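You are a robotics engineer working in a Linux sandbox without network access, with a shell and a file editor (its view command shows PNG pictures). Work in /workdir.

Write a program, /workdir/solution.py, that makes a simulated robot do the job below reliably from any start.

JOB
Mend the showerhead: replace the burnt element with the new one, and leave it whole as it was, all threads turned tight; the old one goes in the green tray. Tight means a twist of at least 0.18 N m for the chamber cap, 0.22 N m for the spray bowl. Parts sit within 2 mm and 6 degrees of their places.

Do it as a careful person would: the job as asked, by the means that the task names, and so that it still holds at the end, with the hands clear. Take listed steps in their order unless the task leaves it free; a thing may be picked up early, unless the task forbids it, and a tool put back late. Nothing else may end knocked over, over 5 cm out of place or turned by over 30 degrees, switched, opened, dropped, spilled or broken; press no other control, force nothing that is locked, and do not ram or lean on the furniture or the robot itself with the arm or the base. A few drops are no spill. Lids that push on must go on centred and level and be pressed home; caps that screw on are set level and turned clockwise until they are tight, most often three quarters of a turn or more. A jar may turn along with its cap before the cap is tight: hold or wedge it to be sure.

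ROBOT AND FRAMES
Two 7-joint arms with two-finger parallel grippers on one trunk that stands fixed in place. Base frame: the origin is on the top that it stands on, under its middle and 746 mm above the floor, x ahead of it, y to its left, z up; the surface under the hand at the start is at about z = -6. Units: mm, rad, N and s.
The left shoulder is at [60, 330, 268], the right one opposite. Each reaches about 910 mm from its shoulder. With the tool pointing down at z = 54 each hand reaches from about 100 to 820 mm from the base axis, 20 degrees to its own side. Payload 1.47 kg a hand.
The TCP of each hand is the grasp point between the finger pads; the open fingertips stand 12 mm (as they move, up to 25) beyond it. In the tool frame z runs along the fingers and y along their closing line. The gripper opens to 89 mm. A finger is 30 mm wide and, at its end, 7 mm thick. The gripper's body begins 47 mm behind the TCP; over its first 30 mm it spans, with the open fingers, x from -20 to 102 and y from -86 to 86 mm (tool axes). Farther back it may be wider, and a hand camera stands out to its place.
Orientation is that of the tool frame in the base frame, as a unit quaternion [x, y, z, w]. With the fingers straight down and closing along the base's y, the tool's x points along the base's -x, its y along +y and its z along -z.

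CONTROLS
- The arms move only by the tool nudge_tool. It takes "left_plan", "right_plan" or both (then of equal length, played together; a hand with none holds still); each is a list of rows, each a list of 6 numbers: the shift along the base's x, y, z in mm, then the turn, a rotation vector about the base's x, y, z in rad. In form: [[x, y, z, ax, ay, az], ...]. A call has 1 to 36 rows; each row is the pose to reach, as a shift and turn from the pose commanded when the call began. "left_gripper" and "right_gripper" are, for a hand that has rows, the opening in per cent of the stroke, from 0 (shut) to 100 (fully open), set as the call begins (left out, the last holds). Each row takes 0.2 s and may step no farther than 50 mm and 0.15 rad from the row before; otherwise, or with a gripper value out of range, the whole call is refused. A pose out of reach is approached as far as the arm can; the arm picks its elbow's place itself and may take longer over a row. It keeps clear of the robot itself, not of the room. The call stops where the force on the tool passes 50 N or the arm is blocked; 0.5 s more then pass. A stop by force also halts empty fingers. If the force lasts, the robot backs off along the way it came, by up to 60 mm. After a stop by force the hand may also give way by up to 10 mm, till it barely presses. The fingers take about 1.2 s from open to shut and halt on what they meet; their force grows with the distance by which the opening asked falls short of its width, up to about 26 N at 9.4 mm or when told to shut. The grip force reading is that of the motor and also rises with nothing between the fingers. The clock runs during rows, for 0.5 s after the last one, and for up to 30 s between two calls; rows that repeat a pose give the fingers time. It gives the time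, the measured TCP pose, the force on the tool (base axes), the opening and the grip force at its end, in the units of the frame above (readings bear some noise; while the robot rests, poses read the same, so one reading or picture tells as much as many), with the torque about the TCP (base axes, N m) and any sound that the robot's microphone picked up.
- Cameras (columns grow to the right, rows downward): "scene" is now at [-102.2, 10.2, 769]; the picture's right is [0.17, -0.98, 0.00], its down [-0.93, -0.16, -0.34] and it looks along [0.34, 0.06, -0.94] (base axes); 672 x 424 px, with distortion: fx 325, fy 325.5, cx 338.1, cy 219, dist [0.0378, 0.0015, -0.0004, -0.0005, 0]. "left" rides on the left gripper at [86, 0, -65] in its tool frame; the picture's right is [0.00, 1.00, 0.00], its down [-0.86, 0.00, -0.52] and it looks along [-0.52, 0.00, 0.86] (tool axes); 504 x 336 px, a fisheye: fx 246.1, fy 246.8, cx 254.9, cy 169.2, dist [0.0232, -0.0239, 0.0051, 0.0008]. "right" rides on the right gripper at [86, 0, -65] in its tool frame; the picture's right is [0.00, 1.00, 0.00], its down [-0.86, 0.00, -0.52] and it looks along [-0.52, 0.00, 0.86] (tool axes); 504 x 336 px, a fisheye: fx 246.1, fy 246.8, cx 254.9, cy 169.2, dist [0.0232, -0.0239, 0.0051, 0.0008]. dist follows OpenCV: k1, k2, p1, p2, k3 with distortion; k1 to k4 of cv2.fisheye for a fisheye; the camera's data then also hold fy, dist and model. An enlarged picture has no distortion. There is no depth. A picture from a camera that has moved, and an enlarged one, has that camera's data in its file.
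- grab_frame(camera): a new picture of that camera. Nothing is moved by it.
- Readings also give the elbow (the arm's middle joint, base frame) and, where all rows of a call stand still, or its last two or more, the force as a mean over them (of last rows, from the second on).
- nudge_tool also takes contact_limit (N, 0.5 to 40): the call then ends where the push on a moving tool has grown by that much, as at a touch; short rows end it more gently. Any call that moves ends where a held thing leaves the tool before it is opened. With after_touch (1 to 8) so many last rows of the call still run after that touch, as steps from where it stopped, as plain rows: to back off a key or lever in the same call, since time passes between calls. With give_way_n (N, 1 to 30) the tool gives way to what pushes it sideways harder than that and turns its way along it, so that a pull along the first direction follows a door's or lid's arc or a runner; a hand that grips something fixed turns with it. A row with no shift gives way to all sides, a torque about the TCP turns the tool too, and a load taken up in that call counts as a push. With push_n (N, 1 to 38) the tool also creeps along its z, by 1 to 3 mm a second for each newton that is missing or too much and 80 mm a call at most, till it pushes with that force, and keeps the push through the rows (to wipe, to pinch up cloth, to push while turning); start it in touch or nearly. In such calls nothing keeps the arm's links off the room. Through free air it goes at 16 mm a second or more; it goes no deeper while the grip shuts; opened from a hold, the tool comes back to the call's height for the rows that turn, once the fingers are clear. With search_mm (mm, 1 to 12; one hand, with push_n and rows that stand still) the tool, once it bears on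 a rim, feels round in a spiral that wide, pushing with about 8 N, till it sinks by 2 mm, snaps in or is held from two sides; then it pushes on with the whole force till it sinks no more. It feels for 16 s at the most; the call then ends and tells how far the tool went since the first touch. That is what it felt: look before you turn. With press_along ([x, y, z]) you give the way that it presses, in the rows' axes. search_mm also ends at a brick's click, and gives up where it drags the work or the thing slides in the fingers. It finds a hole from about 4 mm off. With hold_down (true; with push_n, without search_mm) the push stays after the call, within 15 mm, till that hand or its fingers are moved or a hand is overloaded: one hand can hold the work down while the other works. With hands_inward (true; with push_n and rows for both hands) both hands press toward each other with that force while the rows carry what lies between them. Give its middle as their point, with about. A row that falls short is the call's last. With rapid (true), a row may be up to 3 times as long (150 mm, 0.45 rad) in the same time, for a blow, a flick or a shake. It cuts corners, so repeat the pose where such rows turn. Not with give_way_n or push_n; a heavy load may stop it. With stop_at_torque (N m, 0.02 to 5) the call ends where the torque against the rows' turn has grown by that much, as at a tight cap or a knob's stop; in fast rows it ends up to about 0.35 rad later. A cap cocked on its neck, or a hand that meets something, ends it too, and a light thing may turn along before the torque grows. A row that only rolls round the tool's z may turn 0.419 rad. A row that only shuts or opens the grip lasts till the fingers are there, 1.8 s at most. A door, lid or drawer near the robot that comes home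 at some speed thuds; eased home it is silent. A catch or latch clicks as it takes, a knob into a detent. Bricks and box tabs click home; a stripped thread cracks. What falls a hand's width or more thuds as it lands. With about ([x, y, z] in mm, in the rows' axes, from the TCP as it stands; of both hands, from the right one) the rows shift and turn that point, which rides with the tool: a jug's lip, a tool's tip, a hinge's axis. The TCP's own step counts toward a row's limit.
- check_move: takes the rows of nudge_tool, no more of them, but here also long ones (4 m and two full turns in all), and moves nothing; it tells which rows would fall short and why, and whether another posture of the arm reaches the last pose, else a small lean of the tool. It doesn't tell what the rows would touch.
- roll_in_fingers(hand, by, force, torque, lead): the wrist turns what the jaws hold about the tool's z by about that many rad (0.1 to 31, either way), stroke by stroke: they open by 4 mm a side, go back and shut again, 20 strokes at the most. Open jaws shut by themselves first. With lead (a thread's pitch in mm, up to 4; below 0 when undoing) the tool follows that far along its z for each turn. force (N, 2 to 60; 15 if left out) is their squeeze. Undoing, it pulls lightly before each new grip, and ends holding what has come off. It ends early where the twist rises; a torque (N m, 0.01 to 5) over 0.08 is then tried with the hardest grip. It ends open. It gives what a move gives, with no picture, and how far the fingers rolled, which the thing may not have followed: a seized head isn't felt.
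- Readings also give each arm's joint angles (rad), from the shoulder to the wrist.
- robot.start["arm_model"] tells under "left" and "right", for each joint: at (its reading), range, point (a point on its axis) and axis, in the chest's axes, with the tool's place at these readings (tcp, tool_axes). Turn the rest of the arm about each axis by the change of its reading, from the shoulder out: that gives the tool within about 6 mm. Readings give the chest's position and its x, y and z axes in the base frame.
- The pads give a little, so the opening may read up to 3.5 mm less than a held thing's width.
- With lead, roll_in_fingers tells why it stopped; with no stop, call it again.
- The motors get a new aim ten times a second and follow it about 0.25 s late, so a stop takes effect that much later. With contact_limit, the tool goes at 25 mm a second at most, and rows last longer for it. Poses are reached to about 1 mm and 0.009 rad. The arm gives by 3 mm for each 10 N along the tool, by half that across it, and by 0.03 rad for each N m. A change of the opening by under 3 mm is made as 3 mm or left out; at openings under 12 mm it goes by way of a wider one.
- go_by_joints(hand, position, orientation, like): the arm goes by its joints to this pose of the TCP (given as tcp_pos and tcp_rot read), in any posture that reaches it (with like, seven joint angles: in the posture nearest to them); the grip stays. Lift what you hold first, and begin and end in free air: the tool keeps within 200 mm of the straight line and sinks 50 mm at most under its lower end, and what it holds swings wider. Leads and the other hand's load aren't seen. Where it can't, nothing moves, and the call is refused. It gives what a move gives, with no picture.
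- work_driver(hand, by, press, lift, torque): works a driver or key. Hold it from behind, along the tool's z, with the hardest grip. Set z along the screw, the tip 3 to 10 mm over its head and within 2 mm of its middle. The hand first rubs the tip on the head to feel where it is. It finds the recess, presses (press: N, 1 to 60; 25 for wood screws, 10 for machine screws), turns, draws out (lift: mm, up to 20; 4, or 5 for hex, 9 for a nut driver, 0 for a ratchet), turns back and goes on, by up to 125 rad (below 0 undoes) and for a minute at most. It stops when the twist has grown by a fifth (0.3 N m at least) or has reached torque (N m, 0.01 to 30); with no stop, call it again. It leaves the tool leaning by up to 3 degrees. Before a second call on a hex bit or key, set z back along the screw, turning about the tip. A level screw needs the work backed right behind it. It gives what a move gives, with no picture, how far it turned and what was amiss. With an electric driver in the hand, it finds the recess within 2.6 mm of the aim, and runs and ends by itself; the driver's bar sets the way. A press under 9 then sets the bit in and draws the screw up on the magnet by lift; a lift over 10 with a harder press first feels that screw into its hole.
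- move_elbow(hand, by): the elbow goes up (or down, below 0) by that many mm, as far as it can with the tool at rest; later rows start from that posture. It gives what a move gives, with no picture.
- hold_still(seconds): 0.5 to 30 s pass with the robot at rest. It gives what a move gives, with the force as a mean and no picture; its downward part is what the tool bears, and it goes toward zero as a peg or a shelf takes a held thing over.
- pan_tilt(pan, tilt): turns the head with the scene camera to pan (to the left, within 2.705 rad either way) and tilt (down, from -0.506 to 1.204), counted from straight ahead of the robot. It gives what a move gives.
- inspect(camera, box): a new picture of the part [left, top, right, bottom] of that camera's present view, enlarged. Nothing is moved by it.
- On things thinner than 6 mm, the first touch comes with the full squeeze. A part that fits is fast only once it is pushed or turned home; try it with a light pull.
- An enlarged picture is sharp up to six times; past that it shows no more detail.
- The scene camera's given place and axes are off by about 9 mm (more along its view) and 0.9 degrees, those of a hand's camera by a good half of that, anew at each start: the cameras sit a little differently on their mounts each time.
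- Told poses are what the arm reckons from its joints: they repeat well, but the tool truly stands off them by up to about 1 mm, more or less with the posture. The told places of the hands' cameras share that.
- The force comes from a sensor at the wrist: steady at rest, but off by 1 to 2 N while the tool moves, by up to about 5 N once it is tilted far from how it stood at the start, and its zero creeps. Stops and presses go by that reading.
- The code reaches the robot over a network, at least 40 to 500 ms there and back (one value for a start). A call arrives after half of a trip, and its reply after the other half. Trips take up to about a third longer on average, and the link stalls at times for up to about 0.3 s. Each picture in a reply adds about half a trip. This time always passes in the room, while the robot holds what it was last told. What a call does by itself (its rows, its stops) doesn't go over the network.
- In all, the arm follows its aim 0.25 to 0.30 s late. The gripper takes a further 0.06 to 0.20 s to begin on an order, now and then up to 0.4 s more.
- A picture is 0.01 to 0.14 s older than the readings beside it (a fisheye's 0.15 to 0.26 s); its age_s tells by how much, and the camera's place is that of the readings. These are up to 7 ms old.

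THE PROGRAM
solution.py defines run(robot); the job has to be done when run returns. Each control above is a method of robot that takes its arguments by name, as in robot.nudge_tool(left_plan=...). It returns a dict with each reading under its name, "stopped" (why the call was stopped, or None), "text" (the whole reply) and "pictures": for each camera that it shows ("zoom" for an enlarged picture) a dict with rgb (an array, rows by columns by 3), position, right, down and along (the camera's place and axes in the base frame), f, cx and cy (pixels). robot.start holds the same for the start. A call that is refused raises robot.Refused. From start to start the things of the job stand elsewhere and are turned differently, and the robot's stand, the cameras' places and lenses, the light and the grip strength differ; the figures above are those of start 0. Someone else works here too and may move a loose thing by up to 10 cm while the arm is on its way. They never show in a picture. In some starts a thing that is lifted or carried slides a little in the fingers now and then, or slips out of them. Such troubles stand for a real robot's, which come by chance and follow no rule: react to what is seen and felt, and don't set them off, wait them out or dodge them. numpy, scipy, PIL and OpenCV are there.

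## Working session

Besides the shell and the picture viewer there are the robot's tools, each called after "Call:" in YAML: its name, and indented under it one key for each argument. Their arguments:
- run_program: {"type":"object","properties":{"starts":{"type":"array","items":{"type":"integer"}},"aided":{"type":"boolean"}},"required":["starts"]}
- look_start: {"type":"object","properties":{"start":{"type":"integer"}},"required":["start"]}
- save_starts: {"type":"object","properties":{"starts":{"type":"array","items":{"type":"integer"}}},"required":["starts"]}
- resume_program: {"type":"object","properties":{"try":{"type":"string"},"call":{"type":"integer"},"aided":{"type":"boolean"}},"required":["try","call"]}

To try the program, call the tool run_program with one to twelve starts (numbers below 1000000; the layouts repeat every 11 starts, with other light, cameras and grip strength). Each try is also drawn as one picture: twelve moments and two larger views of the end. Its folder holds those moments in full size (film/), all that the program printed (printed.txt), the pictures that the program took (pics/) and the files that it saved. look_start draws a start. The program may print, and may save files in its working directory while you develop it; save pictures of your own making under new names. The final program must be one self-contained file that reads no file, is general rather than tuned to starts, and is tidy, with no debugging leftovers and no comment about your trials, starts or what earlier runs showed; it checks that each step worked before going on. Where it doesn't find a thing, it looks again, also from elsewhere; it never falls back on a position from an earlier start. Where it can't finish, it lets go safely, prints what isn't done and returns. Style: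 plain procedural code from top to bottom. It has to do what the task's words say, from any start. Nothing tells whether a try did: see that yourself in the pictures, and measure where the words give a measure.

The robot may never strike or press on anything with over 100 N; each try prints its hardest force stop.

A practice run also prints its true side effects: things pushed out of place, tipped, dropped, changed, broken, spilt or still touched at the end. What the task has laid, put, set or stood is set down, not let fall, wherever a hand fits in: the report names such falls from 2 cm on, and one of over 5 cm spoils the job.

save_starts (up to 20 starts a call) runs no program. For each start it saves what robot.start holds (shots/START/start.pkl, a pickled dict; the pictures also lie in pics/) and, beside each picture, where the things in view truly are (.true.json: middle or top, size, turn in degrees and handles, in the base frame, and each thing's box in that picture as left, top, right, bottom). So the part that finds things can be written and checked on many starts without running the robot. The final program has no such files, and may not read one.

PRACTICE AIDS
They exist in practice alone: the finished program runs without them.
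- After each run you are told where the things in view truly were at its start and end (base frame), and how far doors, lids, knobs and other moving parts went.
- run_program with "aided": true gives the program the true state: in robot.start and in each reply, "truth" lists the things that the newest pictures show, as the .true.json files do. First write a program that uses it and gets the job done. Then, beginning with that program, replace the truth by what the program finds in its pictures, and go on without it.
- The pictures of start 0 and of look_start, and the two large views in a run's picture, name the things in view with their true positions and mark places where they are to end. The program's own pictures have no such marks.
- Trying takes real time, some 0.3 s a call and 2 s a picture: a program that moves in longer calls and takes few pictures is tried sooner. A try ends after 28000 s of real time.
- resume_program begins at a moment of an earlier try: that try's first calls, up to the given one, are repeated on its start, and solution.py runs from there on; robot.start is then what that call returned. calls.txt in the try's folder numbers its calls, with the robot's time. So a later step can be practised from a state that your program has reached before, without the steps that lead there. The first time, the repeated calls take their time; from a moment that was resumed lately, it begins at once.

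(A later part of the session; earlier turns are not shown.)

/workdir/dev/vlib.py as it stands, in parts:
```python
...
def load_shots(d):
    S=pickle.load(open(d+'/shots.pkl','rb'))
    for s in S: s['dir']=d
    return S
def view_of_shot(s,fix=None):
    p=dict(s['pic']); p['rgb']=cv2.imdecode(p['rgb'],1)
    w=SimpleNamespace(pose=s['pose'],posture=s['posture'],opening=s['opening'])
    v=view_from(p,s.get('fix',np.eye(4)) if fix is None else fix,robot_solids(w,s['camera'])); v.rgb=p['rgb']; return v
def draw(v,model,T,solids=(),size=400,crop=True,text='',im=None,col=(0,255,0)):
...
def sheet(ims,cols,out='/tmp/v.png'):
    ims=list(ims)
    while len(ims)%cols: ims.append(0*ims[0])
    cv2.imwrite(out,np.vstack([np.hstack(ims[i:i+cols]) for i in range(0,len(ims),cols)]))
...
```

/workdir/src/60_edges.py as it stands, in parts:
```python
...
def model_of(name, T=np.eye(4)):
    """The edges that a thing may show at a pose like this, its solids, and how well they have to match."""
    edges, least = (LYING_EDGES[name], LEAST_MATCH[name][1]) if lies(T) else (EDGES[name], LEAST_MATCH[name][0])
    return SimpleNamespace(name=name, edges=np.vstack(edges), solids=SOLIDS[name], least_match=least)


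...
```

```bash
cd /workdir && for n in 4 7; do echo == $n; grep -vE "settle" runs/036_start$n/log.txt | tac | sed '/DROP/q' | tac | cut -c1-120 | head -42 | grep -v travel; done; grep -E "^(29[2-9]|30[0-9]|31[0-9]) " runs/036_start1/log.txt | grep -v settle | cut -c1-150; cat > /tmp/t.py <<'E'
exec(open('/workdir/dev/vlib.py').read())
ims=[]
for d,calls,name in (('036_start1',(292,311),'cap'),('036_start7',(185,199),'bowl'),('036_start9',(266,),'bowl'),('036_start3',(260,),'cap')):
    S=load_shots('/workdir/runs/'+d)
    for s in S:
        if s['call'] in calls:
            v=view_of_shot(s); T=s['things'].get(name,np.eye(4)); print(d,s['call'],s['truth'][name]['centre'],s['truth'][name]['tilt'],T[:3,3]); ims.append(draw(v,model_of(name,T),T,size=400,crop=False,text=d+' '+str(s['call'])))
sheet(ims,3)
E
python3 /tmp/t.py
```

```text
== 4
320  538.3 DROP cap body
321  538.3 spot right cap [194.56 193.78] 120 [0. 0. 0. 0.]
327  550.3 spot scene cap [194.56 193.78] 210 [0. 0. 0. 0.]
331  566.0 spot right cap [194.56 193.78] 210 [0.35 0.25 0.   0.  ]
332  566.0 best fit cap True 1.44
339  586.3 spot scene cap [194.56 193.78] 210 [0.39 0.33 0.32 0.  ]
340  586.3 best fit cap True 1.15
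351  615.5 swing left False [-26.73 366.18 322.93  -0.41   0.35]
352  615.5 spot left cap [ -9.23 349.2 ] 30 [0. 0. 0. 0.]
354  621.9 swing left False [-45.   404.62 322.93   1.77   0.35]
355  621.9 spot left cap [ -9.23 349.2 ] 30 [0. 0. 0. 0.]
364  638.5 spot right cap [194.56 193.78] 210 [0.56 0.35 0.   0.  ]
365  638.5 best fit cap True 1.57
365  638.5 NO ROUTE right [230.57 330.96 209.12   1.41   0.35]
370  652.5 swing right False [230.57 330.96 209.12   1.41   0.35]
371  652.5 spot right cap [114.86 355.5 ] 30 [0.46 0.45 0.43 0.41]
372  652.5 best fit cap True 1.4
372  652.5 SEEN cap [0. 0. 0.] ASTRAY err [-118.36 -114.74   17.07] tilt 17.11 90
377  662.6 body [221.0, 207.0, 25.0] -137.0 0 [-6.0, 56.0]
377  662.6 new element [370.0, -56.0, 25.0] -91.0 0 [-6.0, 56.0]
377  662.6 bowl [314.0, -165.0, 38.0] 134.0 0 [-6.0, 83.0]
377  662.6 leaflet [484.0, 226.0, 126.0] -95.0 0 [-6.0, 259.0]
377  662.6 block [246.0, 11.0, 1.0] -96.0 0 [-6.0, 8.0]
377  662.6 tray [139.0, -124.0, -2.0] -92.0 0 [-6.0, 22.0]
377  662.6 disc [164.0, 60.0, 2.0] -112.0 0 [-6.0, 11.0]
377  662.6 cap [220.0, 456.0, 20.0] 164.0 90 [-16.0, 56.0]
377  662.6 old element [193.0, 181.0, 52.0] -137.0 0 [21.0, 83.0]
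== 7
159  266.6 DROP bowl tip
163  272.3 spot scene bowl [ 250.85 -158.53] 210 [0.83 0.83 0.83 0.83]
164  272.3 best fit bowl True 1.33
167  282.7 spot right bowl [ 313.91 -196.24] 30 [0.83 0.68 0.67 0.66]
168  282.7 best fit bowl True 1.35
168  282.7 SEEN bowl [0. 0. 0.] ASTRAY err [ 0.12  0.52 -2.65] tilt 179.34 180
185  313.2 best fit bowl False 0
186  313.2 spot right bowl [ 311.12 -193.48] 120 [0.43 0.42 0.41 0.41]
187  313.2 best fit bowl False 0
188  313.2 best fit bowl False 0
189  313.2 best fit bowl False 0
195  333.7 spot scene bowl [ 311.12 -193.48] 210 [0.83 0.83 0.83 0.83]
196  333.7 best fit bowl True 1.34
199  344.9 spot right bowl [ 311.12 -193.48] 210 [0.69 0.69 0.67 0.67]
200  344.9 best fit bowl False 0
201  344.9 best fit bowl True 1.1
204  356.3 spot right bowl [338.44  -2.73] 30 [0.58 0.44 0.41 0.41]
205  356.3 best fit bowl True 1.23
205  356.3 SEEN bowl [ -9.05 204.56 -32.38] ASTRAY err [ 35.56 206.45   4.34] tilt 96.62 180
208  362.9 body [173.0, 97.0, 30.0] -22.0 0 [-1.0, 61.0]
208  362.9 new element [104.0, -15.0, 30.0] 155.0 0 [-1.0, 61.0]
208  362.9 bowl [311.0, -194.0, 44.0] -105.0 180 [-1.0, 89.0]
208  362.9 leaflet [388.0, 128.0, 132.0] -88.0 0 [-1.0, 265.0]
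208  362.9 block [213.0, -25.0, 6.0] -88.0 0 [-1.0, 13.0]
208  362.9 tray [74.0, -152.0, 3.0] -104.0 0 [-1.0, 27.0]
208  362.9 disc [208.0, 82.0, 103.0] -22.0 0 [94.0, 111.0]
208  362.9 cap [208.0, 82.0, 79.0] -22.0 0 [51.0, 106.0]
292  548.3 best fit cap True 1.5
292  548.3 SEEN cap [-0.7  -2.36  1.12] ASTRAY err [-0.58 -1.12 -3.6 ] tilt 149.66 151
306  573.5 offered [-1.13  0.2  -0.27  2.59  2.76  2.34 -2.74] [ 240.38 -110.19  440.3 ]
310  581.8 travel right 25 [ 240.5  -110.15  540.3     0.16   -0.  ] True
311  581.8 best fit cap False 0
036_start1 292 [93.0, 105.0, 24.0] 151 [86.71 93.91 43.01]
036_start1 311 [237.0, -108.0, 465.0] 1 [ 240.38 -110.19  440.3 ]
036_start7 185 [311.0, -194.0, 44.0] 180 [ 311.44 -193.88   85.85]
036_start7 199 [311.0, -194.0, 44.0] 180 [ 311.44 -193.88   85.85]
036_start9 266 [339.0, -406.0, 39.0] 163 [ 352.55 -396.62   72.68]
036_start3 260 [160.0, 80.0, 74.0] 34 [0. 0. 0.]
```

View /tmp/v.png

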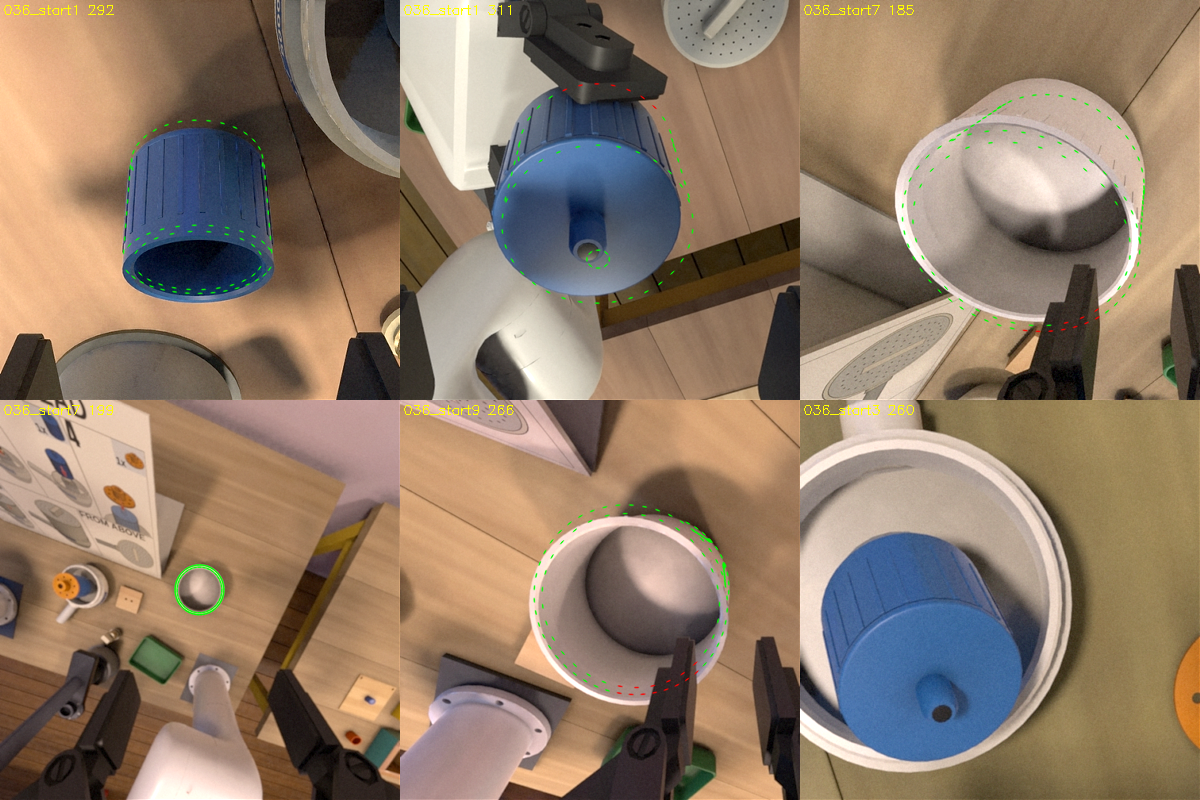

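```bash
cd /workdir && ls && wc -l src/*.py && cat src/00_head.py src/10_geometry.py src/20_shapes.py
```

```text
dev
pics
runs
shots
solution.py
src
start0
    20 src/00_head.py
    78 src/10_geometry.py
   101 src/20_shapes.py
   132 src/30_arm.py
   437 src/40_plan.py
   182 src/50_motion.py
   225 src/60_edges.py
   431 src/70_looking.py
   179 src/80_handling.py
   138 src/83_threads.py
    74 src/86_holding.py
   101 src/90_job.py
  2098 total
"""Replace the burnt element of an electric showerhead.

One hand holds the body by its pipe. The other takes off the spray bowl, the baffle disc and
the chamber cap, stands the burnt element in the tray, plugs in the new one and puts the parts
back. Things are found by fitting the edges of simple shapes to the pictures.

Units are mm, rad and N. A pose is a 4 x 4 matrix in the base frame.
"""
from heapq import heappop, heappush
from itertools import islice, product
from types import SimpleNamespace

import cv2
import numpy as np
from scipy.optimize import least_squares
from scipy.spatial import ConvexHull
from scipy.spatial.distance import cdist
from scipy.spatial.transform import Rotation


# ---------------------------------------------------------------- geometry

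DOWN = np.diag([1.0, -1.0, -1.0])


def wrap(angle, period=2 * np.pi):
    return (angle + period / 2) % period - period / 2


def unit(v):
    return v / np.maximum(np.linalg.norm(v, axis=-1, keepdims=True), 1e-9)


def rot_z(angle):
    a = np.asarray(angle, float)
    c, s, o = np.cos(a), np.sin(a), np.zeros_like(a)
    return np.stack([c, -s, o, s, c, o, o, o, o + 1], -1).reshape(a.shape + (3, 3))


def rot_y(angle):
    a = np.asarray(angle, float)
    c, s, o = np.cos(a), np.sin(a), np.zeros_like(a)
    return np.stack([c, o, s, o, o + 1, o, -s, o, c], -1).reshape(a.shape + (3, 3))


def frame(position=(0, 0, 0), axes=np.eye(3)):
    T = np.eye(4)
    T[:3, :3], T[:3, 3] = axes, position
    return T


def upright(x, y, z, yaw=0.0):
    return frame((x, y, z), rot_z(yaw))


def from_step(step):
    """Frame from a shift and a rotation vector."""
    return frame(step[:3], Rotation.from_rotvec(step[3:]).as_matrix())


def to_step(T):
    return np.r_[T[:3, 3], Rotation.from_matrix(T[:3, :3]).as_rotvec()]


def step_between(A, B):
    """The shift and turn, in base axes, that lead from pose A to pose B."""
    return np.r_[B[:3, 3] - A[:3, 3], Rotation.from_matrix(B[:3, :3] @ A[:3, :3].T).as_rotvec()]


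def stepped(T, step):
    return frame(T[:3, 3] + step[:3], Rotation.from_rotvec(step[3:]).as_matrix() @ T[:3, :3])


def raised(T, height):
    return frame((0, 0, height)) @ T


def apply(T, points):
    return np.asarray(points, float) @ T[:3, :3].T + T[:3, 3]


def yaw_of(T):
    return np.arctan2(T[1, 0], T[0, 0])


def tilt_of(T):
    return np.arccos(np.clip(T[2, 2], -1, 1))


def lies(T):
    return tilt_of(T) > 1


def apart(A, B):
    """Level distance between two poses."""
    return np.linalg.norm(A[:2, 3] - B[:2, 3])


# ---------------------------------------------------------------- shapes

def drum(radius, low, high):
    return SimpleNamespace(at=upright(0, 0, (low + high) / 2), round=True,
                           half=np.array([radius, radius, (high - low) / 2]))


def brick(length, width, low, high):
    return SimpleNamespace(at=upright(0, 0, (low + high) / 2), round=False,
                           half=np.array([length / 2, width / 2, (high - low) / 2]))


def moved(T, solid):
    return SimpleNamespace(at=T @ solid.at, round=solid.round, half=solid.half)


def distance_to(solids, points):
    """Distance from each point to the nearest of the solids, below zero inside one."""
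    nearest = np.full(points.shape[:-1], np.inf)
    for solid in solids:
        p = np.abs((points - solid.at[:3, 3]) @ solid.at[:3, :3])
        if solid.round:
            beyond = np.stack([np.hypot(p[..., 0], p[..., 1]), p[..., 2]], -1) - solid.half[1:]
        else:
            beyond = p - solid.half
        outside = np.linalg.norm(np.maximum(beyond, 0), axis=-1)
        nearest = np.minimum(nearest, outside + np.minimum(beyond.max(-1), 0))
    return nearest


# A thing's own frame lies under its middle as it stands. Its x runs along the body's pipe, the
# bowl's rib, the element's tab and the tray's length, and toward the back of the leaflet.
PIPE = frame((0, 0, 24.5), rot_y(np.pi / 2))
PAGE = frame((-95, 0, 3), rot_y(0.524))
TRAY_FLOOR = 4.0
ELEMENT = [brick(2, 19, 0, 9), drum(16, 9, 12), drum(13.5, 12, 44), brick(22, 12, 44, 62)]
SOLIDS = {
    'body': [drum(54, 0, 44), drum(50, 44, 55), drum(22, 55, 62), moved(PIPE, drum(11, 54, 131))],
    'bowl': [drum(56, 0, 56), drum(59, 56, 75), brick(60, 12, 75, 89)],
    'cap': [drum(26, 0, 43), drum(5, 43, 55)],
    'disc': [drum(28, 0, 3), drum(11, 3, 17)],
    'old element': ELEMENT,
    'new element': ELEMENT,
    'tray': [brick(130, 100, 0, 28)],
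    'block': [brick(60, 60, 0, 14)],
    'leaflet': [moved(PAGE @ frame((3, 0, 0)), brick(6, 420, 0, 300)),
                moved(frame((95, 0, 0), rot_y(-0.14)), brick(6, 420, 0, 265))],
}

# For each part: the height of its seat on the body, how far it must rise to come well clear of the rest,
# the height of the TCP that grips it, how far it can slide in that grip, the width gripped, its weight,
# and whether it is round.
PARTS = {
    'bowl': SimpleNamespace(seat=45, clear=88, grip=102, slide=12, width=12, weight=1.3, round=False),
    'disc': SimpleNamespace(seat=95, clear=32, grip=29.5, slide=12, width=22, weight=0.1, round=True),
    'cap': SimpleNamespace(seat=52, clear=72, grip=40, slide=28, width=52, weight=0.3, round=True),
    'old element': SimpleNamespace(seat=27, clear=55, grip=72.5, slide=14, width=12, weight=0.4, round=False),
    'new element': SimpleNamespace(seat=27, clear=55, grip=72.5, slide=14, width=12, weight=0.4, round=False),
}
TIGHT_TWIST = {'cap': 0.29, 'bowl': 0.35}
THREAD_PITCH = 4.0


def lying(tilt, waist, width, aside=0.0, turn=0.0, depth=12.0):
    """A tilt in which a fallen part may lie, and its grip from above: at which point of its axis, how wide,
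    how far aside of that point, how far turned from closing across the axis, and how deep below the point."""
    return SimpleNamespace(tilt=tilt, waist=waist, width=width, aside=aside, turn=turn, depth=depth)


WAYS_TO_LIE = {
    'bowl': [lying(1.5, 37, 76, turn=np.pi / 2, depth=-38), lying(2.85, 5, 6, 53), lying(np.pi, 5, 6, 53)],
    'disc': [lying(np.pi, 0, 56)],
    'cap': [lying(1.57, 3, 52), lying(2.63, 3, 52)],
    'old element': [lying(1.66, 31, 27)],
    'new element': [lying(1.66, 31, 27)],
}

# The heights at which a fallen part may stand on something, and the tilts in which it may lean on something.
PERCHES = {'bowl': range(0, 70, 17), 'disc': range(0, 110, 18), 'cap': range(0, 60, 19),
           'old element': (0, 31), 'new element': (0, 31)}
LEANS = {'bowl': [0.36], 'disc': [0.4], 'cap': [0.36], 'old element': [], 'new element': []}


def solids_of(things, but=()):
    return [moved(T, solid) for name, T in things.items() if name not in but for solid in SOLIDS[name]]


def middle_of(name, T):
    """Where the middle of a thing at this pose is, seen from above."""
    return apply(T, (0, 0, max(solid.at[2, 3] + solid.half[2] for solid in SOLIDS[name]) / 2))[:2]


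def surface_points(name):
    """Points round the rims and the waist of each of a thing's solids."""
    a = np.linspace(0, 2 * np.pi, 16, endpoint=False)
    ring = np.c_[np.cos(a), np.sin(a)]
    square = ring / np.abs(ring).max(1, keepdims=True)
    return np.vstack([apply(s.at, np.c_[ring if s.round else square, np.full(len(a), level)] * s.half)
                      for s in SOLIDS[name] for level in ((-1, 0, 1) if s.half[2] > 20 else (-1, 1))])
```

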